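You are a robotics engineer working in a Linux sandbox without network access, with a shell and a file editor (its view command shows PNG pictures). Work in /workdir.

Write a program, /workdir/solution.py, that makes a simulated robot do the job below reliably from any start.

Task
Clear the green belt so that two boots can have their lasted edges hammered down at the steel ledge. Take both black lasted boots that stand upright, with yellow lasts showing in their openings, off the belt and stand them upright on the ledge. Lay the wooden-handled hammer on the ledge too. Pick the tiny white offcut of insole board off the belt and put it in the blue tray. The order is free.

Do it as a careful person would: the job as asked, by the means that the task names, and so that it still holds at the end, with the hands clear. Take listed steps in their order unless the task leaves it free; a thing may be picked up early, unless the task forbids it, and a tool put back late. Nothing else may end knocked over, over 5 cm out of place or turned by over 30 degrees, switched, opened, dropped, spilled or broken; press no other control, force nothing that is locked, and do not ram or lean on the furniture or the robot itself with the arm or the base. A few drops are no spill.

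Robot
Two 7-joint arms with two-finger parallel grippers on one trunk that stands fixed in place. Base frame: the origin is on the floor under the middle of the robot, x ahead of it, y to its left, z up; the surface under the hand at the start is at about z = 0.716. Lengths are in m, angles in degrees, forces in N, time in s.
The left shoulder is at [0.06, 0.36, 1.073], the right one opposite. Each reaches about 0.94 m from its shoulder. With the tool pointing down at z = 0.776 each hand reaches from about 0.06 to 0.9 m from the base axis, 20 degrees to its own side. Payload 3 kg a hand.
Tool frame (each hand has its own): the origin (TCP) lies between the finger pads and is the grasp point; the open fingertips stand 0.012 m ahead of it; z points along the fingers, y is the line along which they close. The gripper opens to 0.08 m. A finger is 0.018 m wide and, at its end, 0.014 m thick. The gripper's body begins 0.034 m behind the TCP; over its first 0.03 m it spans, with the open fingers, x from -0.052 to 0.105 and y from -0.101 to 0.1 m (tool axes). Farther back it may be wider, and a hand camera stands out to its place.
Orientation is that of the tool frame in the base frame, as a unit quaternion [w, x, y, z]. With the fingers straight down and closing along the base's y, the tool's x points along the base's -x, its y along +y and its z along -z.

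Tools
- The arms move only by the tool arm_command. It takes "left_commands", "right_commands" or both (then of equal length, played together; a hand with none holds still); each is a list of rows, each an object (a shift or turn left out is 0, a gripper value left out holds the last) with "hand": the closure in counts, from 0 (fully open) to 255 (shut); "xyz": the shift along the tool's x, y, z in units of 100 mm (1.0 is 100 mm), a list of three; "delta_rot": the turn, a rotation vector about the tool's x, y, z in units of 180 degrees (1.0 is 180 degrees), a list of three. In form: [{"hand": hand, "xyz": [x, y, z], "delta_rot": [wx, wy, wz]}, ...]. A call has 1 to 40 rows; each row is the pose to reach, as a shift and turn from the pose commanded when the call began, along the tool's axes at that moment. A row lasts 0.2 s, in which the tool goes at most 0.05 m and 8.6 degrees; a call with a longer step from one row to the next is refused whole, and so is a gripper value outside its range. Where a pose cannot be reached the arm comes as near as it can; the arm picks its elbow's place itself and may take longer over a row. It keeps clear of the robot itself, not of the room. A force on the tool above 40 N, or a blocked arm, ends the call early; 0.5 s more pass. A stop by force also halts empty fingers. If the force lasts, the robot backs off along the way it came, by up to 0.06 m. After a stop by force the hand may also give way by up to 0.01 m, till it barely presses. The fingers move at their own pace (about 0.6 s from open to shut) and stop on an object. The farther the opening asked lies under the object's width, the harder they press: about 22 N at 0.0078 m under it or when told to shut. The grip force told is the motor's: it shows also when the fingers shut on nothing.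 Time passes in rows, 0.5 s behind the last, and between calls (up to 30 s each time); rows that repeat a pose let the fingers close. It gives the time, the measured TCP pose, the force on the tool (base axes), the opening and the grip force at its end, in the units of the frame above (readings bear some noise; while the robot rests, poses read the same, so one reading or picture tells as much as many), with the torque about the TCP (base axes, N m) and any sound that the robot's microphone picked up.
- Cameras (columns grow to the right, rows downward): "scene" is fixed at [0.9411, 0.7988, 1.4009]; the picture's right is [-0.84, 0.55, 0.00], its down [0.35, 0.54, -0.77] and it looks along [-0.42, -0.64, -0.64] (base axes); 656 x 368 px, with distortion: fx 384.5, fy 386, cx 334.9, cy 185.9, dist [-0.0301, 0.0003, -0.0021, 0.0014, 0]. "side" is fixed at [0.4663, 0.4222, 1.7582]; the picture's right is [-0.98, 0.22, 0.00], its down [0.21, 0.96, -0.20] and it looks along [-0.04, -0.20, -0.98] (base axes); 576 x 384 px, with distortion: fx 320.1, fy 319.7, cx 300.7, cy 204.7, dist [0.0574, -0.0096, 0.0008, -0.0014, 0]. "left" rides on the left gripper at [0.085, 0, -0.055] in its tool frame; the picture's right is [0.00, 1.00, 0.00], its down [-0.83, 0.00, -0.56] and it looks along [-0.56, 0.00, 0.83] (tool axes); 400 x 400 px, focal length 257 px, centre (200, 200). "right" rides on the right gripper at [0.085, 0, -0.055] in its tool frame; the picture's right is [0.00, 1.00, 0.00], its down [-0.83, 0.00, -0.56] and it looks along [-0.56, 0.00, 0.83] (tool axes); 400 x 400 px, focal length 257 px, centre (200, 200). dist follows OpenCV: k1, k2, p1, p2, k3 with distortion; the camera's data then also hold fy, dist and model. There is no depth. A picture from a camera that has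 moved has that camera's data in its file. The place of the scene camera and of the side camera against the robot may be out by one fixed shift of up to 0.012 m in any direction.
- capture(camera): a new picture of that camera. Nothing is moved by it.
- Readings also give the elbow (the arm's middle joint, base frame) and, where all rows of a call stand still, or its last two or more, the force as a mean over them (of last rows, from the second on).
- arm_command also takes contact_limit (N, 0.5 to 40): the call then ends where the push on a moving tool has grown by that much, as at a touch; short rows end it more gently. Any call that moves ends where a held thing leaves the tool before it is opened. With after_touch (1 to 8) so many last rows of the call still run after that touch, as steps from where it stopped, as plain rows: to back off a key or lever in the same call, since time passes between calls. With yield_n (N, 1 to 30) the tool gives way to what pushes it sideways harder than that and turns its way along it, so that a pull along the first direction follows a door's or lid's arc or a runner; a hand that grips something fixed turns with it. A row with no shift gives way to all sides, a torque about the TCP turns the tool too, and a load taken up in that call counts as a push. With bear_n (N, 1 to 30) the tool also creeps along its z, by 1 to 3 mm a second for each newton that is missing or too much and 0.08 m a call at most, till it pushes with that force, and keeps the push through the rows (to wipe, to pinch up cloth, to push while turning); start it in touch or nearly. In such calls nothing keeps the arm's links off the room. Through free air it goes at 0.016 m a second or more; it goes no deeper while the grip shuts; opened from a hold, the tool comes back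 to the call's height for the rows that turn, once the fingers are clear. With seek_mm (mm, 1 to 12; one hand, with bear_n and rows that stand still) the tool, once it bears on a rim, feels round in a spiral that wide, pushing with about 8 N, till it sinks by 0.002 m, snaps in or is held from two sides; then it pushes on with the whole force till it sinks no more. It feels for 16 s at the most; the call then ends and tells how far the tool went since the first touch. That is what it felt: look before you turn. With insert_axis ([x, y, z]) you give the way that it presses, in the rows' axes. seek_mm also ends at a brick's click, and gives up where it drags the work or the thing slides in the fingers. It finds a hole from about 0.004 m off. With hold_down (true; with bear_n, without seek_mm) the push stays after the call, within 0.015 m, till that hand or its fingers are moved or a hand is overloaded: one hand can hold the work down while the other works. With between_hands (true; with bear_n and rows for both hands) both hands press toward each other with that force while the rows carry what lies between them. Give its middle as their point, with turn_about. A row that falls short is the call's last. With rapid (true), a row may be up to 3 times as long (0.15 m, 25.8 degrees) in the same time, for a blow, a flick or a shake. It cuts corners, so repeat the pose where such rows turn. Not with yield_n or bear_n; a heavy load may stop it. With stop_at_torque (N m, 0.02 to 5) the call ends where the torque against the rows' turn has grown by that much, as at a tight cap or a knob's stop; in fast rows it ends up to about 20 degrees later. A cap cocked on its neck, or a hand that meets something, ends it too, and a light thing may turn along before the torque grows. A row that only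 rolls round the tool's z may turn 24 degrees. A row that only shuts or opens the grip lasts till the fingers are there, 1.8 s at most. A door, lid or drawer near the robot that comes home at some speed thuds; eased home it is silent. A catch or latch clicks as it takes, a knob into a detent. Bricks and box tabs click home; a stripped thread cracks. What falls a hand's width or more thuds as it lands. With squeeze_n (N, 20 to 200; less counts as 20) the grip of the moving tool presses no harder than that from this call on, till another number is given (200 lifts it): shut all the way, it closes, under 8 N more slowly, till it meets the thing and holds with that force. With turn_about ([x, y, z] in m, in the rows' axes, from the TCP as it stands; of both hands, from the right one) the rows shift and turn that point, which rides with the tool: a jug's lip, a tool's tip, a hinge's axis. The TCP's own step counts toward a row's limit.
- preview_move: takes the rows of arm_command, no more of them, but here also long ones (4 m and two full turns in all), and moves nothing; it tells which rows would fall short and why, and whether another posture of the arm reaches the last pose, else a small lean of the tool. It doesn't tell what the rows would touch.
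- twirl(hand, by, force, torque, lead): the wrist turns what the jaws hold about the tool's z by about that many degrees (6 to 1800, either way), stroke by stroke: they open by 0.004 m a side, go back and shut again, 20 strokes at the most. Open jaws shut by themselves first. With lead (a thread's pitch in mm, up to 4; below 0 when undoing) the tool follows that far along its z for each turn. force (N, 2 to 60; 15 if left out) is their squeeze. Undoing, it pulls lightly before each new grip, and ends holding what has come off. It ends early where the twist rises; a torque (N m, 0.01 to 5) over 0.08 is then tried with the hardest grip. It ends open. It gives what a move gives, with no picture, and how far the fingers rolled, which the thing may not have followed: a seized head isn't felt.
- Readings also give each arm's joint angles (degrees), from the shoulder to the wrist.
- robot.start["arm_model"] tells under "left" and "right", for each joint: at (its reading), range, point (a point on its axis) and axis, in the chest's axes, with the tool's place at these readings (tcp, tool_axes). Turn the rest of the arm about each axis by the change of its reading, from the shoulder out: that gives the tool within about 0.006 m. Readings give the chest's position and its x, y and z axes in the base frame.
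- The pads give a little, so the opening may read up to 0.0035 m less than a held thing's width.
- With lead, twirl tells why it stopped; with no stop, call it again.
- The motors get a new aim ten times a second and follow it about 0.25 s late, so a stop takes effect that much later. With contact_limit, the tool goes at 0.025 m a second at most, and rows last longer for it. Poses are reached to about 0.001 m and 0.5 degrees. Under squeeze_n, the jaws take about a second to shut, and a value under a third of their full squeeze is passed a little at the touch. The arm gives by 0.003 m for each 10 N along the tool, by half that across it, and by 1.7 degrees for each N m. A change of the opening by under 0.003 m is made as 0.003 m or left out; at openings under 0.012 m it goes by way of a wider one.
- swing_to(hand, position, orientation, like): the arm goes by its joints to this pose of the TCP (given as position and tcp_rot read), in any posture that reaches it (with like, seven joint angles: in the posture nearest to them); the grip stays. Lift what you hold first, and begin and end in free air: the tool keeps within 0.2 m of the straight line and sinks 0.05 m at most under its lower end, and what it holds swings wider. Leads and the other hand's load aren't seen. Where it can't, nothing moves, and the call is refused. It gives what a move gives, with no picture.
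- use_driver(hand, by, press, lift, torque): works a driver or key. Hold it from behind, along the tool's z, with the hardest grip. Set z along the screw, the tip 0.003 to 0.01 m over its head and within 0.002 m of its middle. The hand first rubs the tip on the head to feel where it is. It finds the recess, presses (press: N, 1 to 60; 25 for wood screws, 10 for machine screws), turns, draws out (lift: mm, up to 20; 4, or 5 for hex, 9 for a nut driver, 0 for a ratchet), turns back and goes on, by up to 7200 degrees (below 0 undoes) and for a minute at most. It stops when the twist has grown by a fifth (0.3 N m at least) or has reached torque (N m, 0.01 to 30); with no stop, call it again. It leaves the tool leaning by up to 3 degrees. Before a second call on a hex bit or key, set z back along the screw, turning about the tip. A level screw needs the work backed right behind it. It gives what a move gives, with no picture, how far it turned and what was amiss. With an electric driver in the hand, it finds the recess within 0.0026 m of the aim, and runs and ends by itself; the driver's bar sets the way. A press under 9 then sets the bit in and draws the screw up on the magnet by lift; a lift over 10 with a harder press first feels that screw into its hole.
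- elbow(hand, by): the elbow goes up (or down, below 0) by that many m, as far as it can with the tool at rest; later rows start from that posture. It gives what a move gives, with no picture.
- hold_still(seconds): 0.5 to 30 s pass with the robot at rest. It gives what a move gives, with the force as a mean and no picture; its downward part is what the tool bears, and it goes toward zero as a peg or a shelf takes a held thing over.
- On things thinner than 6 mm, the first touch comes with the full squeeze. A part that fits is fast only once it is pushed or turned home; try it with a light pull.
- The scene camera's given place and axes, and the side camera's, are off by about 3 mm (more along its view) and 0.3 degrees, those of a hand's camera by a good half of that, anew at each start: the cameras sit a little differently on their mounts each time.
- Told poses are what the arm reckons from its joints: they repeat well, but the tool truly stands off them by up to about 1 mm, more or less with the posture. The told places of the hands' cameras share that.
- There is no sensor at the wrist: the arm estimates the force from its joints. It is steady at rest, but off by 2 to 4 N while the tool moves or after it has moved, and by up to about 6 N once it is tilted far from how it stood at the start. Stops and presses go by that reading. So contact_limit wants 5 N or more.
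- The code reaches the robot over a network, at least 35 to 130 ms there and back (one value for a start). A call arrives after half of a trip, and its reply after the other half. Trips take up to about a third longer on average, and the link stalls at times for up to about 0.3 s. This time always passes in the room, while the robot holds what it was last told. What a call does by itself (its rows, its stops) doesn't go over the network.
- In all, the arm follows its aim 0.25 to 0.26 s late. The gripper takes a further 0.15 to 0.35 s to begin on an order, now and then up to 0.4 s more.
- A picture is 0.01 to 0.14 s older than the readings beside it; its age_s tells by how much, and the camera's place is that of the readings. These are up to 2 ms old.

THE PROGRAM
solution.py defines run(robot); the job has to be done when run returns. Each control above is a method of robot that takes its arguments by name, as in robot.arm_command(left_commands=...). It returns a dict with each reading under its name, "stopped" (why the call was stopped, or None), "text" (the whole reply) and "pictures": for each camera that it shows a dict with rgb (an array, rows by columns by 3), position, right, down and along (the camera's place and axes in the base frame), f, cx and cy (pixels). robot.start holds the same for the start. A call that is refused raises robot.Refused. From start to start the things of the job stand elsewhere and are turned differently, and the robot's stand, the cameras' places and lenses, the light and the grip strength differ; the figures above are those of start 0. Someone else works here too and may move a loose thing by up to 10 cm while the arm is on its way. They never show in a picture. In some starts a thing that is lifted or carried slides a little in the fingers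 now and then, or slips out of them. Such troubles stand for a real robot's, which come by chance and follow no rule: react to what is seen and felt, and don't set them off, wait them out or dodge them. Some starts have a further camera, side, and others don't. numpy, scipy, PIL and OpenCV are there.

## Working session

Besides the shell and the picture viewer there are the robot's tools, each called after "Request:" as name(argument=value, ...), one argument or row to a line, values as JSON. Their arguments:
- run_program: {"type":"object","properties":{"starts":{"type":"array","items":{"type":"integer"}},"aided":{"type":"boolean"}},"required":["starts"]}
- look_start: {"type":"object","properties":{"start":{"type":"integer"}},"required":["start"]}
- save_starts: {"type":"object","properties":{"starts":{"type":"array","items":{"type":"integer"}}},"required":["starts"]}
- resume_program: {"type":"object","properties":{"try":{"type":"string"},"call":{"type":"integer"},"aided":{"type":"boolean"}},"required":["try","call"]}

Start 0 reads:
t: 0.0
left_position: [0.4797, 0.4429, 1.0237]
left_tcp_rot: [0.0, 0.0, 1.0, 0.0]
left_force: [0.0, 0.0, 0.0]
left_ft_torque: [0.0, 0.0, 0.0]
left_width: 0.0801
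left_gripper_force: 0.2
left_joint angles: [-13.3, -17.3, 2.1, 144.8, 0.8, 52.4, -11.8]
left_elbow: [0.046, 0.3542, 1.3989]
right_position: [0.6298, 0.0095, 1.05]
right_tcp_rot: [0.0, 0.0, 1.0, 0.0]
right_force: [0.0, 0.0, 0.0]
right_ft_torque: [0.0, 0.0, 0.0]
right_width: 0.0801
right_gripper_force: 0.0
right_joint angles: [29.0, 24.2, 4.8, 88.3, -2.1, 67.6, 34.1]
right_elbow: [0.2359, -0.255, 1.327]
chest position: [0.0, -0.0, 1.0731]
chest axes: [[1.0, 0.0, 0.0], [0.0, 1.0, 0.0], [0.0, 0.0, 1.0]]
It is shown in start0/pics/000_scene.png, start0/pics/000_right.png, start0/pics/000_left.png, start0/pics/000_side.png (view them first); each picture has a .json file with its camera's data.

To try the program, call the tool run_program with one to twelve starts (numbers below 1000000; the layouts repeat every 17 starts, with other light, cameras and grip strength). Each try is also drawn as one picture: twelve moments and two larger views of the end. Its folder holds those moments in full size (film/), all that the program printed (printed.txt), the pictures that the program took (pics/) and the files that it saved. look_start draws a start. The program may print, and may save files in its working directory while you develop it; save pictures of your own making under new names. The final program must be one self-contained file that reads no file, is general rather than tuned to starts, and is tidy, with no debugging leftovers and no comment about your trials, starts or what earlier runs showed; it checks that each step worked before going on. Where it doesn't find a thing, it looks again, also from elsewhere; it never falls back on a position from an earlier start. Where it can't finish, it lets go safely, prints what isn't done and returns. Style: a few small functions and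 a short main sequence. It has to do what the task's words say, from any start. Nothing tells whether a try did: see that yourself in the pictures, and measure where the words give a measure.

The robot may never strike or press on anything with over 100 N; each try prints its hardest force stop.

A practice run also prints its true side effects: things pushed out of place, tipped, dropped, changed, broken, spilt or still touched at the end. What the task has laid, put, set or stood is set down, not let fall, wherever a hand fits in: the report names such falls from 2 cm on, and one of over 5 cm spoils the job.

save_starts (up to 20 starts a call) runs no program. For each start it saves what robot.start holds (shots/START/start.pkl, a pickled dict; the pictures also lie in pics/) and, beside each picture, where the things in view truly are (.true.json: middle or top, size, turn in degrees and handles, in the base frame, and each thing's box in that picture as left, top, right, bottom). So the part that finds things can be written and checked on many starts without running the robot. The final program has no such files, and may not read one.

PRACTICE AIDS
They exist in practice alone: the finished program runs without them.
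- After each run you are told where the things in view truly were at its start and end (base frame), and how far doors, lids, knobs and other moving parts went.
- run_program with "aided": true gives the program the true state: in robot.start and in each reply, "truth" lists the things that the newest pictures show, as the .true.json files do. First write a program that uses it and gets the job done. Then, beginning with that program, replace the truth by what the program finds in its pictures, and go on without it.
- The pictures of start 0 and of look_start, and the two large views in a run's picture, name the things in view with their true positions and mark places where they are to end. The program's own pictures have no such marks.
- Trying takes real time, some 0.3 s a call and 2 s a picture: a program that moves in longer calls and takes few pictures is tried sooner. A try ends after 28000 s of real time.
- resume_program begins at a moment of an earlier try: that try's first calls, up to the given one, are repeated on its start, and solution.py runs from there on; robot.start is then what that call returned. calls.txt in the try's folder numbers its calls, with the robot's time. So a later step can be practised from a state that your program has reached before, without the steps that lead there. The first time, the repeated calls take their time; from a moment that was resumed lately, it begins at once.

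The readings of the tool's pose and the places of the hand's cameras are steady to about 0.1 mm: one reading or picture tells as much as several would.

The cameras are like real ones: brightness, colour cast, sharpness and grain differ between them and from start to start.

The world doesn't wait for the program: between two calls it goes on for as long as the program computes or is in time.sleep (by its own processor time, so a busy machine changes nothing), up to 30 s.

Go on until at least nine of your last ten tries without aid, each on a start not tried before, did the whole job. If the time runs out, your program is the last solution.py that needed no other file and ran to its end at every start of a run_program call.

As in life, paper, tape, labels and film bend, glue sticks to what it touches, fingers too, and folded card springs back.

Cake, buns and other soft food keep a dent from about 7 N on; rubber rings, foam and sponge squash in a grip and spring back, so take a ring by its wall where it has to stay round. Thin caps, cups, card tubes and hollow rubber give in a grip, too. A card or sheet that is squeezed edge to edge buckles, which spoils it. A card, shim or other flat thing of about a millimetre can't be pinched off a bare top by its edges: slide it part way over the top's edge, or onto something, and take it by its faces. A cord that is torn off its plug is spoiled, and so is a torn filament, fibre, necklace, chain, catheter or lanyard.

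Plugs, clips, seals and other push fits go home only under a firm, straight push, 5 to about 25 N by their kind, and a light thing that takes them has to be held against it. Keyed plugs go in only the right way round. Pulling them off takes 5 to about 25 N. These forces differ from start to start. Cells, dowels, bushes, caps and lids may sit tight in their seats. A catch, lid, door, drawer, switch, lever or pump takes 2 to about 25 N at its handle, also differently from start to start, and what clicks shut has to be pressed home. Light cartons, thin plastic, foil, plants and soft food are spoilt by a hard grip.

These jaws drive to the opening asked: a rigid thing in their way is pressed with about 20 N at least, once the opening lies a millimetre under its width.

```bash
cd /workdir; ls -laR . | head -50; cat start0/pics/*.json; nproc; python3 -V
```

```text
.:
total 16
drwxr-xr-x  4 agent agent 4096 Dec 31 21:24 .
drwxr-xr-x 22 root  root  4096 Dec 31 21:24 ..
drwxr-xr-x  2 agent agent 4096 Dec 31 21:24 pics
drwxr-xr-x  3 agent agent 4096 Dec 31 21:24 start0

./pics:
total 8
drwxr-xr-x 2 agent agent 4096 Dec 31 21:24 .
drwxr-xr-x 4 agent agent 4096 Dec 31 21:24 ..

./start0:
total 12
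drwxr-xr-x 3 agent agent 4096 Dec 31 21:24 .
drwxr-xr-x 4 agent agent 4096 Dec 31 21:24 ..
drwxr-xr-x 2 agent agent 4096 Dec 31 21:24 pics

./start0/pics:
total 1072
drwxr-xr-x 2 agent agent   4096 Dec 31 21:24 .
drwxr-xr-x 3 agent agent   4096 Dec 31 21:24 ..
-rw-r--r-- 1 agent agent    195 Jan  1  1970 000_left.json
-rw-r--r-- 1 agent agent 227599 Jan  1  1970 000_left.png
-rw-r--r-- 1 agent agent    195 Jan  1  1970 000_right.json
-rw-r--r-- 1 agent agent 174877 Jan  1  1970 000_right.png
-rw-r--r-- 1 agent agent    275 Jan  1  1970 000_scene.json
-rw-r--r-- 1 agent agent 332832 Jan  1  1970 000_scene.png
-rw-r--r-- 1 agent agent    276 Jan  1  1970 000_side.json
-rw-r--r-- 1 agent agent 330640 Jan  1  1970 000_side.png
{"position": [0.3936, 0.4424, 1.08], "right": [-0.0001, 1.0, -0.0002], "down": [0.8269, 0.0002, 0.5623], "along": [0.5623, -0.0001, -0.8269], "f": 256.7, "cx": 200.0, "cy": 200.0, "age_s": 0.109}{"position": [0.5445, 0.0095, 1.1046], "right": [0.0001, 1.0, 0.0002], "down": [0.8273, -0.0001, 0.5618], "along": [0.5618, 0.0001, -0.8273], "f": 256.7, "cx": 200.0, "cy": 200.0, "age_s": 0.119}{"position": [0.9411, 0.7988, 1.4009], "right": [-0.8379, 0.5458, 0.0], "down": [0.3498, 0.537, -0.7676], "along": [-0.419, -0.6432, -0.6409], "f": 384.5, "cx": 334.9, "cy": 185.9, "fy": 386.0, "dist": [-0.0301, 0.0003, -0.0021, 0.0014, 0], "model": "radial", "age_s": 0.135}{"position": [0.4663, 0.4222, 1.7582], "right": [-0.976, 0.2177, 0.0], "down": [0.2131, 0.9554, -0.2044], "along": [-0.0445, -0.1995, -0.9789], "f": 320.1, "cx": 300.7, "cy": 204.7, "fy": 319.7, "dist": [0.0574, -0.0096, 0.0008, -0.0014, 0], "model": "radial", "age_s": 0.127}2
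Python 3.13.15
```

View /workdir/start0/pics/000_scene.png

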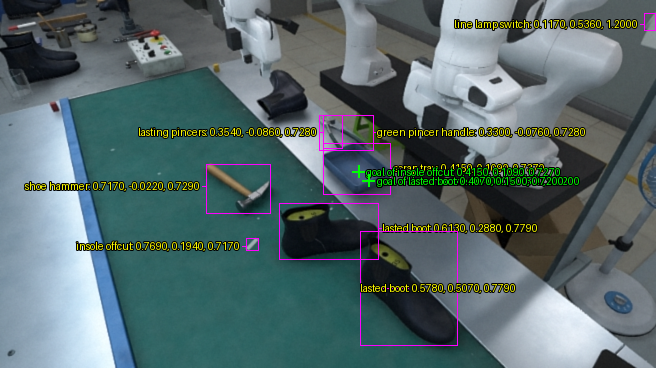

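View /workdir/start0/pics/000_side.png

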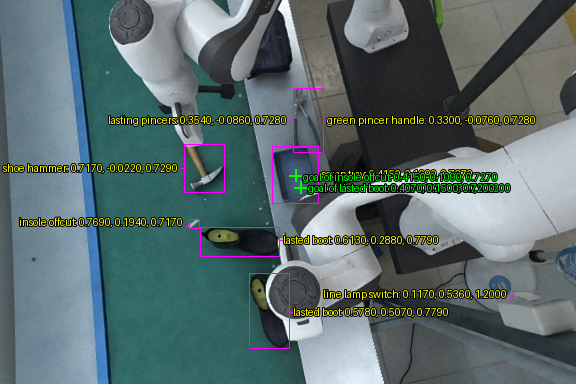

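View /workdir/start0/pics/000_left.png

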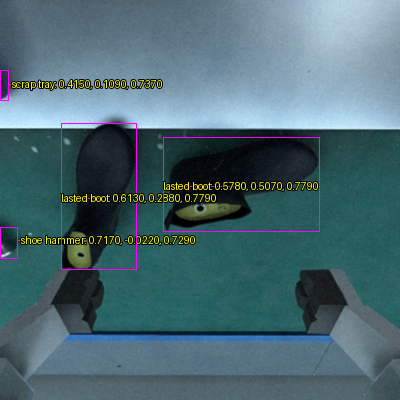

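View /workdir/start0/pics/000_right.png

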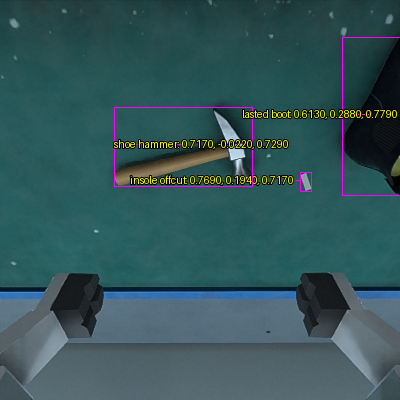

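Request:
save_starts(
  starts=[0,1,2,3,4,5,6,7,8,9,10,11,12,13,14,15,16],
)

```text
shots/0: start.pkl, pics/000_scene.true.json, pics/000_right.true.json, pics/000_left.true.json, pics/000_side.true.json
shots/1: start.pkl, pics/000_scene.true.json, pics/000_right.true.json, pics/000_left.true.json, pics/000_side.true.json
shots/2: start.pkl, pics/000_scene.true.json, pics/000_right.true.json, pics/000_left.true.json, pics/000_side.true.json
shots/3: start.pkl, pics/000_scene.true.json, pics/000_right.true.json, pics/000_left.true.json, pics/000_side.true.json
shots/4: start.pkl, pics/000_scene.true.json, pics/000_right.true.json, pics/000_left.true.json, pics/000_side.true.json
shots/5: start.pkl, pics/000_scene.true.json, pics/000_right.true.json, pics/000_left.true.json, pics/000_side.true.json
shots/6: start.pkl, pics/000_scene.true.json, pics/000_right.true.json, pics/000_left.true.json, pics/000_side.true.json
shots/7: start.pkl, pics/000_scene.true.json, pics/000_right.true.json, pics/000_left.true.json, pics/000_side.true.json
shots/8: start.pkl, pics/000_scene.true.json, pics/000_right.true.json, pics/000_left.true.json, pics/000_side.true.json
shots/9: start.pkl, pics/000_scene.true.json, pics/000_right.true.json, pics/000_left.true.json, pics/000_side.true.json
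shots/10: start.pkl, pics/000_scene.true.json, pics/000_right.true.json, pics/000_left.true.json, pics/000_side.true.json
shots/11: start.pkl, pics/000_scene.true.json, pics/000_right.true.json, pics/000_left.true.json, pics/000_side.true.json
shots/12: start.pkl, pics/000_scene.true.json, pics/000_right.true.json, pics/000_left.true.json, pics/000_side.true.json
shots/13: start.pkl, pics/000_scene.true.json, pics/000_right.true.json, pics/000_left.true.json, pics/000_side.true.json
shots/14: start.pkl, pics/000_scene.true.json, pics/000_right.true.json, pics/000_left.true.json, pics/000_side.true.json
shots/15: start.pkl, pics/000_scene.true.json, pics/000_right.true.json, pics/000_left.true.json, pics/000_side.true.json
shots/16: start.pkl, pics/000_scene.true.json, pics/000_right.true.json, pics/000_left.true.json, pics/000_side.true.json
```

```bash
cd /workdir; ls shots/0/pics; cat shots/0/pics/000_scene.true.json; echo; python3 -c "
import pickle,numpy as np
s=pickle.load(open('shots/0/start.pkl','rb'))
for k,v in s.items():
    if k=='pictures':
        for c,p in v.items(): print(c,{a:(b.shape if a=='rgb' else b) for a,b in p.items()})
    else: print(k,repr(v))
"
```

```text
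000_left.json
000_left.png
000_left.true.json
000_right.json
000_right.png
000_right.true.json
000_scene.json
000_scene.png
000_scene.true.json
000_side.json
000_side.png
000_side.true.json
{"time_s": 0.0, "things": [{"name": "insole offcut", "centre": [0.769, 0.194, 0.717], "size": [0.036, 0.01, 0.003], "yaw": -152.0, "tilt": 0, "foot_top_z": [0.716, 0.719], "box": [246, 238, 258, 250]}, {"name": "scrap tray", "centre": [0.415, 0.109, 0.737], "size": [0.17, 0.12, 0.035], "yaw": 90.0, "tilt": 0, "foot_top_z": [0.72, 0.755], "box": [323, 143, 390, 194]}, {"name": "shoe hammer", "centre": [0.717, -0.022, 0.729], "size": [0.223, 0.118, 0.034], "yaw": 105.0, "tilt": 3, "foot_top_z": [0.708, 0.751], "box": [206, 164, 270, 213]}, {"name": "steel ledge", "top": [0.407, 0.15, 0.72], "size": [0.2, 1.7], "yaw": 0.0}, {"name": "lasted boot", "centre": [0.613, 0.288, 0.779], "size": [0.226, 0.083, 0.126], "yaw": 162.0, "tilt": 0, "foot_top_z": [0.716, 0.843], "box": [279, 203, 378, 259]}, {"name": "lasted boot", "centre": [0.578, 0.507, 0.779], "size": [0.226, 0.083, 0.126], "yaw": 101.0, "tilt": 0, "foot_top_z": [0.716, 0.842], "box": [360, 231, 457, 345]}, {"name": "line lamp switch", "centre": [0.117, 0.536, 1.2], "handles": [[0.117, 0.53, 1.202]], "moves": "turns", "axis": [-1.0, 0.0, 0.0], "pivot": [0.117, 0.538, 1.2], "now": 12.0, "shut_open": [-12.0, 12.0], "box": [644, 13, 655, 30]}, {"name": "lasting pincers", "centre": [0.354, -0.086, 0.728], "size": [0.217, 0.062, 0.018], "yaw": -97.0, "tilt": 1, "foot_top_z": [0.717, 0.739], "box": [323, 115, 342, 148]}, {"name": "green pincer handle", "centre": [0.33, -0.076, 0.728], "handles": [[0.318, -0.033, 0.727]], "moves": "turns", "axis": [0.0, 0.02, 1.0], "pivot": [0.35, -0.145, 0.729], "now": 12.9, "shut_open": [0.0, 32.0], "box":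 [319, 115, 373, 150]}]}
stopped None
text 't: 0.0\nleft_position: [0.4797, 0.4429, 1.0237]\nleft_tcp_rot: [0.0, 0.0, 1.0, 0.0]\nleft_force: [0.0, 0.0, 0.0]\nleft_ft_torque: [0.0, 0.0, 0.0]\nleft_width: 0.0801\nleft_gripper_force: 0.2\nleft_joint angles: [-13.3, -17.3, 2.1, 144.8, 0.8, 52.4, -11.8]\nleft_elbow: [0.046, 0.3542, 1.3989]\nright_position: [0.6298, 0.0095, 1.05]\nright_tcp_rot: [0.0, 0.0, 1.0, 0.0]\nright_force: [0.0, 0.0, 0.0]\nright_ft_torque: [0.0, 0.0, 0.0]\nright_width: 0.0801\nright_gripper_force: 0.0\nright_joint angles: [29.0, 24.2, 4.8, 88.3, -2.1, 67.6, 34.1]\nright_elbow: [0.2359, -0.255, 1.327]\nchest position: [0.0, -0.0, 1.0731]\nchest axes: [[1.0, 0.0, 0.0], [0.0, 1.0, 0.0], [0.0, 0.0, 1.0]]'
t 0.0
left_position [0.4797, 0.4429, 1.0237]
left_tcp_rot [0.0, 0.0, 1.0, 0.0]
left_force [0.0, 0.0, 0.0]
left_ft_torque [0.0, 0.0, 0.0]
left_width 0.0801
left_gripper_force 0.2
left_joint angles [-13.3, -17.3, 2.1, 144.8, 0.8, 52.4, -11.8]
left_elbow [0.046, 0.3542, 1.3989]
right_position [0.6298, 0.0095, 1.05]
right_tcp_rot [0.0, 0.0, 1.0, 0.0]
right_force [0.0, 0.0, 0.0]
right_ft_torque [0.0, 0.0, 0.0]
right_width 0.0801
right_gripper_force 0.0
right_joint angles [29.0, 24.2, 4.8, 88.3, -2.1, 67.6, 34.1]
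right_elbow [0.2359, -0.255, 1.327]
chest position [0.0, -0.0, 1.0731]
chest axes [[1.0, 0.0, 0.0], [0.0, 1.0, 0.0], [0.0, 0.0, 1.0]]
scene {'position': array([0.9411, 0.7988, 1.4009]), 'right': array([-0.8379,  0.5458,  0.    ]), 'down': array([ 0.3498,  0.537 , -0.7676]), 'along': array([-0.419 , -0.6432, -0.6409]), 'f': 384.5, 'cx': 334.9, 'cy': 185.9, 'fy': 386.0, 'dist': array([-0.0301,  0.0003, -0.0021,  0.0014,  0.    ]), 'model': 'radial', 'age_s': 0.135, 'rgb': (368, 656, 3)}
right {'position': array([0.5445, 0.0095, 1.1046]), 'right': array([1.e-04, 1.e+00, 2.e-04]), 'down': array([ 8.273e-01, -1.000e-04,  5.618e-01]), 'along': array([ 5.618e-01,  1.000e-04, -8.273e-01]), 'f': 256.7, 'cx': 200.0, 'cy': 200.0, 'age_s': 0.119, 'rgb': (400, 400, 3)}
left {'position': array([0.3936, 0.4424, 1.08  ]), 'right': array([-1.e-04,  1.e+00, -2.e-04]), 'down': array([8.269e-01, 2.000e-04, 5.623e-01]), 'along': array([ 5.623e-01, -1.000e-04, -8.269e-01]), 'f': 256.7, 'cx': 200.0, 'cy': 200.0, 'age_s': 0.109, 'rgb': (400, 400, 3)}
side {'position': array([0.4663, 0.4222, 1.7582]), 'right': array([-0.976 ,  0.2177,  0.    ]), 'down': array([ 0.2131,  0.9554, -0.2044]), 'along': array([-0.0445, -0.1995, -0.9789]), 'f': 320.1, 'cx': 300.7, 'cy': 204.7, 'fy': 319.7, 'dist': array([ 0.0574, -0.0096,  0.0008, -0.0014,  0.    ]), 'model': 'radial', 'age_s': 0.127, 'rgb': (384, 576, 3)}
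arm_model {'left': {'at': [-13.31, -17.28, 2.09, 144.81, 0.79, 52.44, -11.79], 'range': [[-164.0, 164.0], [-99.0, 99.0], [-164.0, 164.0], [6.0, 174.0], [-164.0, 164.0], [-33.0, 179.0], [-209.0, 119.0]], 'point': [[0.06, 0.36, 0.0], [0.06, 0.36, 0.0], [-0.0313, 0.3384, 0.3017], [0.046, 0.3536, 0.3262], [0.3935, 0.425, 0.1576], [0.3935, 0.425, 0.1576], [0.4796, 0.4429, 0.0507]], 'axis': [[0.0, 0.0, -1.0], [-0.2302, 0.9731, 0.0], [0.289, 0.0684, -0.9549], [-0.1961, 0.9805, 0.0108], [-0.7762, -0.162, 0.6093], [-0.2043, 0.9789, 0.0], [-0.0003, 0.0, 1.0]], 'slides': [False, False, False, False, False, False, False], 'tcp': [0.4797, 0.4429, -0.0493], 'tool_axes': [[-1.0, 0.0, -0.0003], [0.0, 1.0, 0.0], [0.0003, 0.0, -1.0]]}, 'right': {'at': [29.01, 24.23, 4.78, 88.31, -2.07, 67.56, 34.15], 'range': [[-164.0, 164.0], [-99.0, 99.0], [-164.0, 164.0], [6.0, 174.0], [-164.0, 164.0], [-33.0, 179.0], [-209.0, 119.0]], 'point': [[0.06, -0.36, 0.0], [0.06, -0.36, 0.0], [0.1734, -0.2971, 0.2882], [0.2356, -0.2547, 0.2544], [0.557, -0.0402, 0.184], [0.557, -0.0402, 0.184], [0.6298, 0.0092, 0.077]], 'axis': [[0.0, 0.0, 1.0], [-0.4849, 0.8745, 0.0], [0.3589, 0.199, 0.9119], [-0.5497, 0.8347, 0.0342], [0.7646, 0.5192, -0.3818], [-0.5615, 0.8275, 0.0007], [-0.0005, 0.0005, -1.0]], 'slides': [False, False, False, False, False, False, False], 'tcp': [0.6297, 0.0093, -0.023], 'tool_axes': [[-1.0, -0.0002, 0.0005], [-0.0002, 1.0, 0.0005], [-0.0005, 0.0005, -1.0]]}}
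```

```bash
cd /workdir; cat > show.py <<'E'
import pickle,json,numpy as np,glob,sys
from PIL import Image
def truth(i):
    T={}
    for f in sorted(glob.glob(f'shots/{i}/pics/*.true.json')):
        for t in json.load(open(f))['things']:
            k=(t['name'],tuple(t.get('centre',t.get('top'))))
            T[k]=t
    return list(T.values())
if __name__=='__main__':
  for i in range(17):
    s=pickle.load(open(f'shots/{i}/start.pkl','rb'))
    print('==',i,s['left_position'],s['left_tcp_rot'],s['right_position'],s['right_tcp_rot'],s['chest position'],list(s['pictures']),s['pictures']['scene']['position'])
    for t in sorted(truth(i),key=lambda t:t['name']):
        if 'switch' in t['name'] or 'green' in t['name']: continue
        print('   ',t['name'],t.get('centre',t.get('top')),t.get('size'),t.get('yaw'),t.get('tilt'),t.get('foot_top_z'))
E
python3 show.py
```

```text
== 0 [0.4797, 0.4429, 1.0237] [0.0, 0.0, 1.0, 0.0] [0.6298, 0.0095, 1.05] [0.0, 0.0, 1.0, 0.0] [0.0, -0.0, 1.0731] ['scene', 'right', 'left', 'side'] [0.9411 0.7988 1.4009]
    insole offcut [0.769, 0.194, 0.717] [0.036, 0.01, 0.003] -152.0 0 [0.716, 0.719]
    lasted boot [0.613, 0.288, 0.779] [0.226, 0.083, 0.126] 162.0 0 [0.716, 0.843]
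    lasted boot [0.578, 0.507, 0.779] [0.226, 0.083, 0.126] 101.0 0 [0.716, 0.842]
    lasting pincers [0.354, -0.086, 0.728] [0.217, 0.062, 0.018] -97.0 1 [0.717, 0.739]
    scrap tray [0.415, 0.109, 0.737] [0.17, 0.12, 0.035] 90.0 0 [0.72, 0.755]
    shoe hammer [0.717, -0.022, 0.729] [0.223, 0.118, 0.034] 105.0 3 [0.708, 0.751]
    steel ledge [0.407, 0.15, 0.72] [0.2, 1.7] 0.0 None None
== 1 [0.4813, 0.3946, 0.9914] [0.0, 0.0, 1.0, 0.0] [0.6695, -0.0296, 0.9946] [0.0, 0.0, 1.0, 0.0] [0.0, -0.0, 1.0729] ['scene', 'right', 'left', 'side'] [1.0349 0.6829 1.4381]
    insole offcut [0.603, 0.1, 0.717] [0.036, 0.01, 0.003] 96.0 0 [0.716, 0.719]
    lasted boot [0.606, 0.261, 0.779] [0.226, 0.083, 0.126] -90.0 0 [0.716, 0.842]
    lasted boot [0.663, 0.484, 0.779] [0.226, 0.083, 0.126] -23.0 0 [0.716, 0.842]
    scrap tray [0.319, 0.164, 0.739] [0.17, 0.12, 0.035] 42.0 1 [0.72, 0.757]
    shoe hammer [0.615, -0.004, 0.729] [0.223, 0.118, 0.034] 7.0 3 [0.708, 0.751]
    steel ledge [0.357, 0.15, 0.72] [0.2, 1.7] 0.0 None None
== 2 [0.4321, 0.3507, 1.0171] [0.0, 0.0, 1.0, 0.0] [0.6696, -0.0148, 1.0401] [0.0, -0.001, 1.0, 0.002] [0.0001, -0.0001, 1.0731] ['scene', 'right', 'left', 'side'] [1.0014 0.9031 1.8026]
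    insole offcut [0.757, 0.102, 0.717] [0.036, 0.01, 0.003] 122.0 0 [0.716, 0.719]
    lasted boot [0.545, 0.225, 0.779] [0.226, 0.083, 0.126] -99.0 0 [0.716, 0.842]
    lasted boot [0.639, 0.454, 0.779] [0.226, 0.083, 0.126] 23.0 0 [0.716, 0.842]
    scrap tray [0.344, 0.287, 0.737] [0.17, 0.12, 0.035] -119.0 0 [0.72, 0.755]
    shoe hammer [0.76, -0.016, 0.729] [0.223, 0.118, 0.034] -176.0 3 [0.708, 0.751]
    steel ledge [0.357, 0.15, 0.72] [0.2, 1.7] 0.0 None None
== 3 [0.4684, 0.4288, 0.9938] [0.0, 0.0, 1.0, 0.0] [0.4811, -0.0638, 1.0138] [0.001, 0.0, 1.0, 0.0] [0.0001, -0.0, 1.073] ['scene', 'right', 'left', 'side'] [ 1.1434 -0.031   1.3335]
    half-lasted boot [0.38, -0.381, 0.755] [0.248, 0.091, 0.154] -89.0 95 [0.693, 0.818]
    insole offcut [0.73, 0.104, 0.717] [0.036, 0.01, 0.003] 48.0 0 [0.716, 0.719]
    lasted boot [0.579, 0.218, 0.779] [0.226, 0.083, 0.126] -25.0 0 [0.716, 0.842]
    lasted boot [0.57, 0.436, 0.779] [0.226, 0.083, 0.126] 34.0 0 [0.716, 0.842]
    lasting pincers [0.304, -0.086, 0.728] [0.217, 0.062, 0.018] -97.0 1 [0.717, 0.739]
    outer ball margin of the first open boot [0.297, -0.403, 0.799] None None None None
    outer heel margin of the first open boot [0.296, -0.33, 0.79] None None None None
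    scrap tray [0.33, 0.176, 0.739] [0.17, 0.12, 0.035] -46.0 1 [0.72, 0.757]
    shoe hammer [0.631, -0.036, 0.729] [0.223, 0.118, 0.034] 28.0 3 [0.708, 0.751]
    steel ledge [0.357, 0.15, 0.72] [0.2, 1.7] 0.0 None None
== 4 [0.3913, 0.3929, 0.9897] [0.001, 0.0, 1.0, 0.0] [0.5891, -0.0382, 0.9801] [0.0, 0.0, 1.0, 0.0] [0.0001, -0.0, 1.073] ['scene', 'right', 'left', 'side'] [1.1548 0.6266 1.4227]
    flask cap [0.252, 0.522, 0.636] [0.066, 0.066, 0.028] 0.0 0 [0.622, 0.65]
    half-lasted boot [0.43, -0.381, 0.755] [0.248, 0.091, 0.154] -89.0 95 [0.693, 0.818]
    insole offcut [0.767, 0.116, 0.717] [0.036, 0.01, 0.003] 63.0 0 [0.716, 0.719]
    lasted boot [0.623, 0.217, 0.779] [0.226, 0.083, 0.126] 28.0 0 [0.716, 0.842]
    lasted boot [0.738, 0.467, 0.779] [0.226, 0.083, 0.126] 30.0 0 [0.716, 0.842]
    lasting pincers [0.354, -0.086, 0.728] [0.217, 0.062, 0.018] -97.0 1 [0.717, 0.739]
    outer heel margin of the first open boot [0.346, -0.33, 0.79] None None None None
    scrap tray [0.38, 0.302, 0.737] [0.17, 0.12, 0.035] 55.0 0 [0.72, 0.755]
    shoe hammer [0.697, -0.013, 0.729] [0.223, 0.118, 0.034] -13.0 3 [0.708, 0.751]
    steel ledge [0.407, 0.15, 0.72] [0.2, 1.7] 0.0 None None
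== 5 [0.5142, 0.4298, 1.015] [0.0, 0.0, 1.0, 0.0] [0.527, -0.0069, 1.0157] [0.0, 0.0, 1.0, 0.0] [-0.0, 0.0002, 1.0731] ['scene', 'right', 'left', 'side'] [1.0937 0.4808 1.5075]
    insole offcut [0.498, 0.081, 0.717] [0.036, 0.01, 0.003] -76.0 0 [0.716, 0.719]
    lasted boot [0.577, 0.28, 0.779] [0.226, 0.083, 0.126] -169.0 0 [0.716, 0.842]
    lasted boot [0.632, 0.47, 0.779] [0.226, 0.083, 0.126] 29.0 0 [0.716, 0.842]
    lasting pincers [0.304, -0.086, 0.728] [0.217, 0.062, 0.018] -97.0 1 [0.717, 0.739]
    scrap tray [0.339, 0.166, 0.739] [0.17, 0.12, 0.035] 122.0 1 [0.72, 0.757]
    shoe hammer [0.729, -0.097, 0.729] [0.223, 0.118, 0.034] 123.0 3 [0.708, 0.751]
    steel ledge [0.357, 0.15, 0.72] [0.2, 1.7] 0.0 None None
== 6 [0.4858, 0.4887, 0.9819] [0.0, 0.0, 1.0, 0.0] [0.5628, -0.0118, 1.0495] [-0.001, 0.0, 1.0, 0.001] [0.0001, -0.0001, 1.073] ['scene', 'right', 'left', 'side'] [1.1466 0.0172 1.4002]
    insole offcut [0.619, 0.09, 0.717] [0.036, 0.01, 0.003] -118.0 0 [0.716, 0.719]
    lasted boot [0.704, 0.235, 0.779] [0.226, 0.083, 0.126] -45.0 0 [0.716, 0.842]
    lasted boot [0.598, 0.477, 0.779] [0.226, 0.083, 0.126] 54.0 0 [0.716, 0.842]
    lasting pincers [0.354, -0.086, 0.728] [0.217, 0.062, 0.018] -97.0 1 [0.717, 0.739]
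    mobile phone [0.41, 0.83, 0.724] [0.073, 0.152, 0.009] 100.0 0 [0.72, 0.729]
    scrap tray [0.371, 0.203, 0.739] [0.17, 0.12, 0.035] 101.0 1 [0.72, 0.757]
    shoe hammer [0.719, -0.008, 0.729] [0.223, 0.118, 0.034] 85.0 3 [0.708, 0.751]
    steel ledge [0.407, 0.15, 0.72] [0.2, 1.7] 0.0 None None
== 7 [0.4873, 0.4479, 1.0198] [0.0, 0.0, 1.0, 0.0] [0.628, 0.0331, 1.003] [0.0, 0.0, 1.0, 0.0] [-0.0001, 0.0, 1.073] ['scene', 'right', 'left', 'side'] [1.0889 0.4982 1.5145]
    insole offcut [0.525, 0.138, 0.717] [0.036, 0.01, 0.003] -78.0 0 [0.716, 0.719]
    lasted boot [0.664, 0.361, 0.779] [0.226, 0.083, 0.126] 10.0 0 [0.716, 0.842]
    lasted boot [0.594, 0.548, 0.779] [0.226, 0.083, 0.126] 134.0 0 [0.716, 0.842]
    lasting pincers [0.304, -0.036, 0.728] [0.217, 0.062, 0.018] -97.0 1 [0.717, 0.739]
    scrap tray [0.373, 0.217, 0.737] [0.17, 0.12, 0.035] 141.0 0 [0.72, 0.755]
    shoe hammer [0.73, 0.015, 0.729] [0.223, 0.118, 0.034] -171.0 3 [0.708, 0.751]
    steel ledge [0.357, 0.2, 0.72] [0.2, 1.7] 0.0 None None
== 8 [0.4695, 0.3385, 0.9818] [0.001, 0.001, 1.0, 0.0] [0.6071, -0.0228, 0.9892] [0.0, 0.0, 1.0, 0.0] [-0.0, -0.0002, 1.0728] ['scene', 'right', 'left', 'side'] [0.6728 0.8889 1.4095]
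    flask cap [0.252, 0.522, 0.636] [0.066, 0.066, 0.028] 0.0 0 [0.622, 0.65]
    insole offcut [0.788, 0.034, 0.717] [0.036, 0.01, 0.003] -44.0 0 [0.716, 0.719]
    lasted boot [0.63, 0.18, 0.779] [0.226, 0.083, 0.126] 23.0 0 [0.716, 0.842]
    lasted boot [0.628, 0.466, 0.779] [0.226, 0.083, 0.126] 81.0 0 [0.716, 0.842]
    lasting pincers [0.354, -0.086, 0.728] [0.217, 0.062, 0.018] -97.0 1 [0.717, 0.739]
    outer heel margin of the first open boot [0.346, -0.33, 0.79] None None None None
    scrap tray [0.399, 0.255, 0.739] [0.17, 0.12, 0.035] -170.0 1 [0.72, 0.757]
    shoe hammer [0.626, -0.054, 0.729] [0.223, 0.118, 0.034] 54.0 3 [0.708, 0.751]
    steel ledge [0.407, 0.15, 0.72] [0.2, 1.7] 0.0 None None
== 9 [0.4611, 0.3577, 0.9832] [0.0, -0.001, 1.0, 0.0] [0.6592, -0.0218, 1.0578] [0.0, 0.001, 1.0, 0.0] [0.0001, 0.0002, 1.0728] ['scene', 'right', 'left', 'side'] [ 0.2063 -0.9209  1.4964]
    insole offcut [0.584, -0.103, 0.717] [0.036, 0.01, 0.003] -112.0 0 [0.716, 0.719]
    lasted boot [0.576, 0.246, 0.779] [0.226, 0.083, 0.126] -19.0 0 [0.716, 0.842]
    lasted boot [0.615, 0.395, 0.779] [0.226, 0.083, 0.126] -9.0 0 [0.716, 0.842]
    scrap tray [0.324, 0.179, 0.739] [0.17, 0.12, 0.035] 18.0 1 [0.72, 0.758]
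    shoe hammer [0.842, -0.01, 0.729] [0.223, 0.118, 0.034] 174.0 3 [0.708, 0.751]
    steel ledge [0.357, 0.15, 0.72] [0.2, 1.7] 0.0 None None
== 10 [0.423, 0.349, 1.0335] [0.0, 0.0, 1.0, 0.0] [0.6788, -0.0333, 1.0393] [0.0, 0.0, 1.0, 0.0] [0.0002, 0.0001, 1.073] ['scene', 'right', 'left', 'side'] [1.1932 0.1106 1.4656]
    insole offcut [0.727, 0.137, 0.717] [0.036, 0.01, 0.003] 40.0 0 [0.716, 0.719]
    lasted boot [0.61, 0.202, 0.779] [0.226, 0.083, 0.126] 76.0 0 [0.716, 0.842]
    lasted boot [0.634, 0.459, 0.779] [0.226, 0.083, 0.126] 154.0 0 [0.716, 0.842]
    lasting pincers [0.354, -0.086, 0.728] [0.217, 0.062, 0.018] -97.0 1 [0.717, 0.739]
    scrap tray [0.354, 0.214, 0.739] [0.17, 0.12, 0.035] -89.0 1 [0.72, 0.758]
    shoe hammer [0.617, -0.115, 0.729] [0.223, 0.118, 0.034] 46.0 3 [0.708, 0.751]
    steel ledge [0.407, 0.15, 0.72] [0.2, 1.7] 0.0 None None
== 11 [0.456, 0.4524, 1.0668] [0.0, 0.0, 1.0, 0.0] [0.621, -0.0021, 1.0652] [0.0, 0.0, 1.0, 0.0] [0.0, -0.0, 1.0729] ['scene', 'right', 'left', 'side'] [0.9339 0.8326 1.4485]
    insole offcut [0.676, -0.063, 0.717] [0.036, 0.01, 0.003] -86.0 0 [0.716, 0.719]
    lasted boot [0.717, 0.302, 0.779] [0.226, 0.083, 0.126] 4.0 0 [0.716, 0.842]
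    lasted boot [0.561, 0.535, 0.779] [0.226, 0.083, 0.126] 36.0 0 [0.716, 0.842]
    scrap tray [0.365, 0.109, 0.737] [0.17, 0.12, 0.035] 90.0 0 [0.72, 0.755]
    shoe hammer [0.797, 0.085, 0.729] [0.223, 0.118, 0.034] -174.0 3 [0.708, 0.751]
    steel ledge [0.357, 0.15, 0.72] [0.2, 1.7] 0.0 None None
== 12 [0.3615, 0.4272, 1.0448] [0.0, 0.001, 1.0, 0.0] [0.5723, -0.0138, 1.0136] [0.0, 0.0, 1.0, 0.0] [0.0003, -0.0, 1.073] ['scene', 'right', 'left', 'side'] [ 1.085  -0.0426  1.3668]
    flask cap [0.202, 0.522, 0.636] [0.066, 0.066, 0.028] 0.0 0 [0.622, 0.65]
    insole offcut [0.608, 0.127, 0.717] [0.036, 0.01, 0.003] -32.0 0 [0.716, 0.719]
    lasted boot [0.555, 0.274, 0.78] [0.226, 0.083, 0.126] -143.0 1 [0.716, 0.844]
    lasted boot [0.568, 0.506, 0.779] [0.226, 0.083, 0.126] -57.0 0 [0.716, 0.842]
    lasting pincers [0.304, -0.086, 0.728] [0.217, 0.062, 0.018] -97.0 1 [0.717, 0.739]
    scrap tray [0.307, 0.276, 0.737] [0.17, 0.12, 0.035] 0.0 0 [0.72, 0.755]
    shoe hammer [0.657, 0.008, 0.729] [0.223, 0.118, 0.034] -176.0 3 [0.708, 0.751]
    steel ledge [0.357, 0.15, 0.72] [0.2, 1.7] 0.0 None None
== 13 [0.4033, 0.4589, 0.9868] [0.0, 0.0, 1.0, 0.0] [0.4839, 0.0343, 1.0411] [0.0, 0.0, 1.0, 0.0] [-0.0, 0.0001, 1.073] ['scene', 'right', 'left', 'side'] [ 0.562  -0.6063  1.3381]
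    flask cap [0.202, 0.522, 0.636] [0.066, 0.066, 0.028] 0.0 0 [0.622, 0.65]
    insole offcut [0.748, 0.244, 0.717] [0.036, 0.01, 0.003] -152.0 0 [0.716, 0.719]
    lasted boot [0.56, 0.277, 0.779] [0.226, 0.083, 0.126] 109.0 0 [0.716, 0.842]
    lasted boot [0.604, 0.504, 0.779] [0.226, 0.083, 0.126] -22.0 0 [0.716, 0.842]
    lasting pincers [0.304, -0.086, 0.728] [0.217, 0.062, 0.018] -97.0 1 [0.717, 0.739]
    scrap tray [0.305, 0.294, 0.738] [0.17, 0.12, 0.035] -86.0 1 [0.72, 0.757]
    shoe hammer [0.646, -0.059, 0.729] [0.223, 0.118, 0.034] 134.0 3 [0.708, 0.751]
    steel ledge [0.357, 0.15, 0.72] [0.2, 1.7] 0.0 None None
== 14 [0.4061, 0.5522, 1.01] [0.0, 0.0, 1.0, 0.0] [0.4846, 0.0185, 1.0248] [0.0, 0.0, 1.0, 0.0] [0.0, 0.0001, 1.0731] ['scene', 'right', 'left', 'side'] [1.0431 0.0197 1.5309]
    flask cap [0.202, 0.572, 0.636] [0.066, 0.066, 0.028] 0.0 0 [0.622, 0.65]
    half-lasted boot [0.38, -0.331, 0.755] [0.248, 0.091, 0.154] -89.0 95 [0.693, 0.818]
    insole offcut [0.58, 0.0, 0.717] [0.036, 0.01, 0.003] -32.0 0 [0.716, 0.719]
    lasted boot [0.554, 0.331, 0.779] [0.226, 0.083, 0.126] -88.0 0 [0.716, 0.842]
    lasted boot [0.543, 0.607, 0.779] [0.226, 0.083, 0.126] 123.0 0 [0.716, 0.842]
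    lasting pincers [0.304, -0.036, 0.728] [0.217, 0.062, 0.018] -97.0 1 [0.717, 0.739]
    mobile phone [0.36, 0.88, 0.724] [0.073, 0.152, 0.009] 100.0 0 [0.72, 0.729]
    outer heel margin of the first open boot [0.296, -0.28, 0.79] None None None None
    scrap tray [0.338, 0.229, 0.739] [0.17, 0.12, 0.035] -44.0 1 [0.72, 0.757]
    shoe hammer [0.758, 0.12, 0.729] [0.223, 0.118, 0.034] -175.0 3 [0.708, 0.751]
    steel ledge [0.357, 0.2, 0.72] [0.2, 1.7] 0.0 None None
== 15 [0.4081, 0.3745, 1.0463] [0.001, 0.001, 1.0, 0.001] [0.4073, -0.0515, 1.0705] [0.0, 0.0, 1.0, 0.0] [0.0, 0.0002, 1.0729] ['scene', 'right', 'left', 'side'] [ 0.701  -0.4864  1.4066]
    half-lasted boot [0.43, -0.381, 0.755] [0.248, 0.091, 0.154] -89.0 95 [0.693, 0.818]
    inner heel margin of the first open boot [0.341, -0.335, 0.73] None None None None
    insole offcut [0.704, 0.134, 0.717] [0.036, 0.01, 0.003] -6.0 0 [0.716, 0.719]
    lasted boot [0.62, 0.207, 0.779] [0.226, 0.083, 0.126] 179.0 0 [0.716, 0.842]
    lasted boot [0.639, 0.425, 0.779] [0.226, 0.083, 0.126] 160.0 0 [0.716, 0.842]
    lasting pincers [0.354, -0.086, 0.728] [0.217, 0.062, 0.018] -97.0 1 [0.717, 0.739]
    outer ball margin of the first open boot [0.347, -0.403, 0.799] None None None None
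    outer heel margin of the first open boot [0.346, -0.33, 0.79] None None None None
    scrap tray [0.374, 0.278, 0.737] [0.17, 0.12, 0.035] -172.0 0 [0.72, 0.755]
    shoe hammer [0.759, -0.021, 0.729] [0.223, 0.118, 0.034] -117.0 3 [0.708, 0.751]
    steel ledge [0.407, 0.15, 0.72] [0.2, 1.7] 0.0 None None
== 16 [0.4795, 0.4562, 0.9926] [0.0, 0.0, 1.0, 0.0] [0.4852, 0.0128, 1.0701] [0.0, 0.0, 1.0, 0.0] [-0.0001, -0.0001, 1.0729] ['scene', 'right', 'left', 'side'] [1.1161 0.7408 1.3843]
    insole offcut [0.687, -0.074, 0.717] [0.036, 0.01, 0.003] 94.0 0 [0.716, 0.719]
    lasted boot [0.678, 0.258, 0.779] [0.226, 0.083, 0.126] 12.0 0 [0.716, 0.842]
    lasted boot [0.645, 0.557, 0.779] [0.226, 0.083, 0.126] 103.0 0 [0.716, 0.842]
    lasting pincers [0.354, -0.086, 0.728] [0.217, 0.062, 0.018] -97.0 1 [0.717, 0.739]
    scrap tray [0.437, 0.273, 0.737] [0.17, 0.12, 0.035] 15.0 0 [0.72, 0.755]
    shoe hammer [0.794, 0.092, 0.729] [0.223, 0.118, 0.034] -172.0 3 [0.708, 0.751]
    steel ledge [0.407, 0.15, 0.72] [0.2, 1.7] 0.0 None None
```

```bash
cd /workdir; mkdir -p v; python3 -c "
import pickle,numpy as np
from PIL import Image
for cam in ['scene','side']:
  for n,rng in enumerate([range(0,9),range(9,17)]):
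    ims=[]
    W,H=(656,400)
    M=Image.new('RGB',(W*3,H*3))
    for k,i in enumerate(rng):
        s=pickle.load(open(f'shots/{i}/start.pkl','rb'))
        if cam in s['pictures']: M.paste(Image.fromarray(s['pictures'][cam]['rgb']),(k%3*W,k//3*H))
    M.save(f'v/{cam}{n}.png')
"
```

```text
(no output)
```

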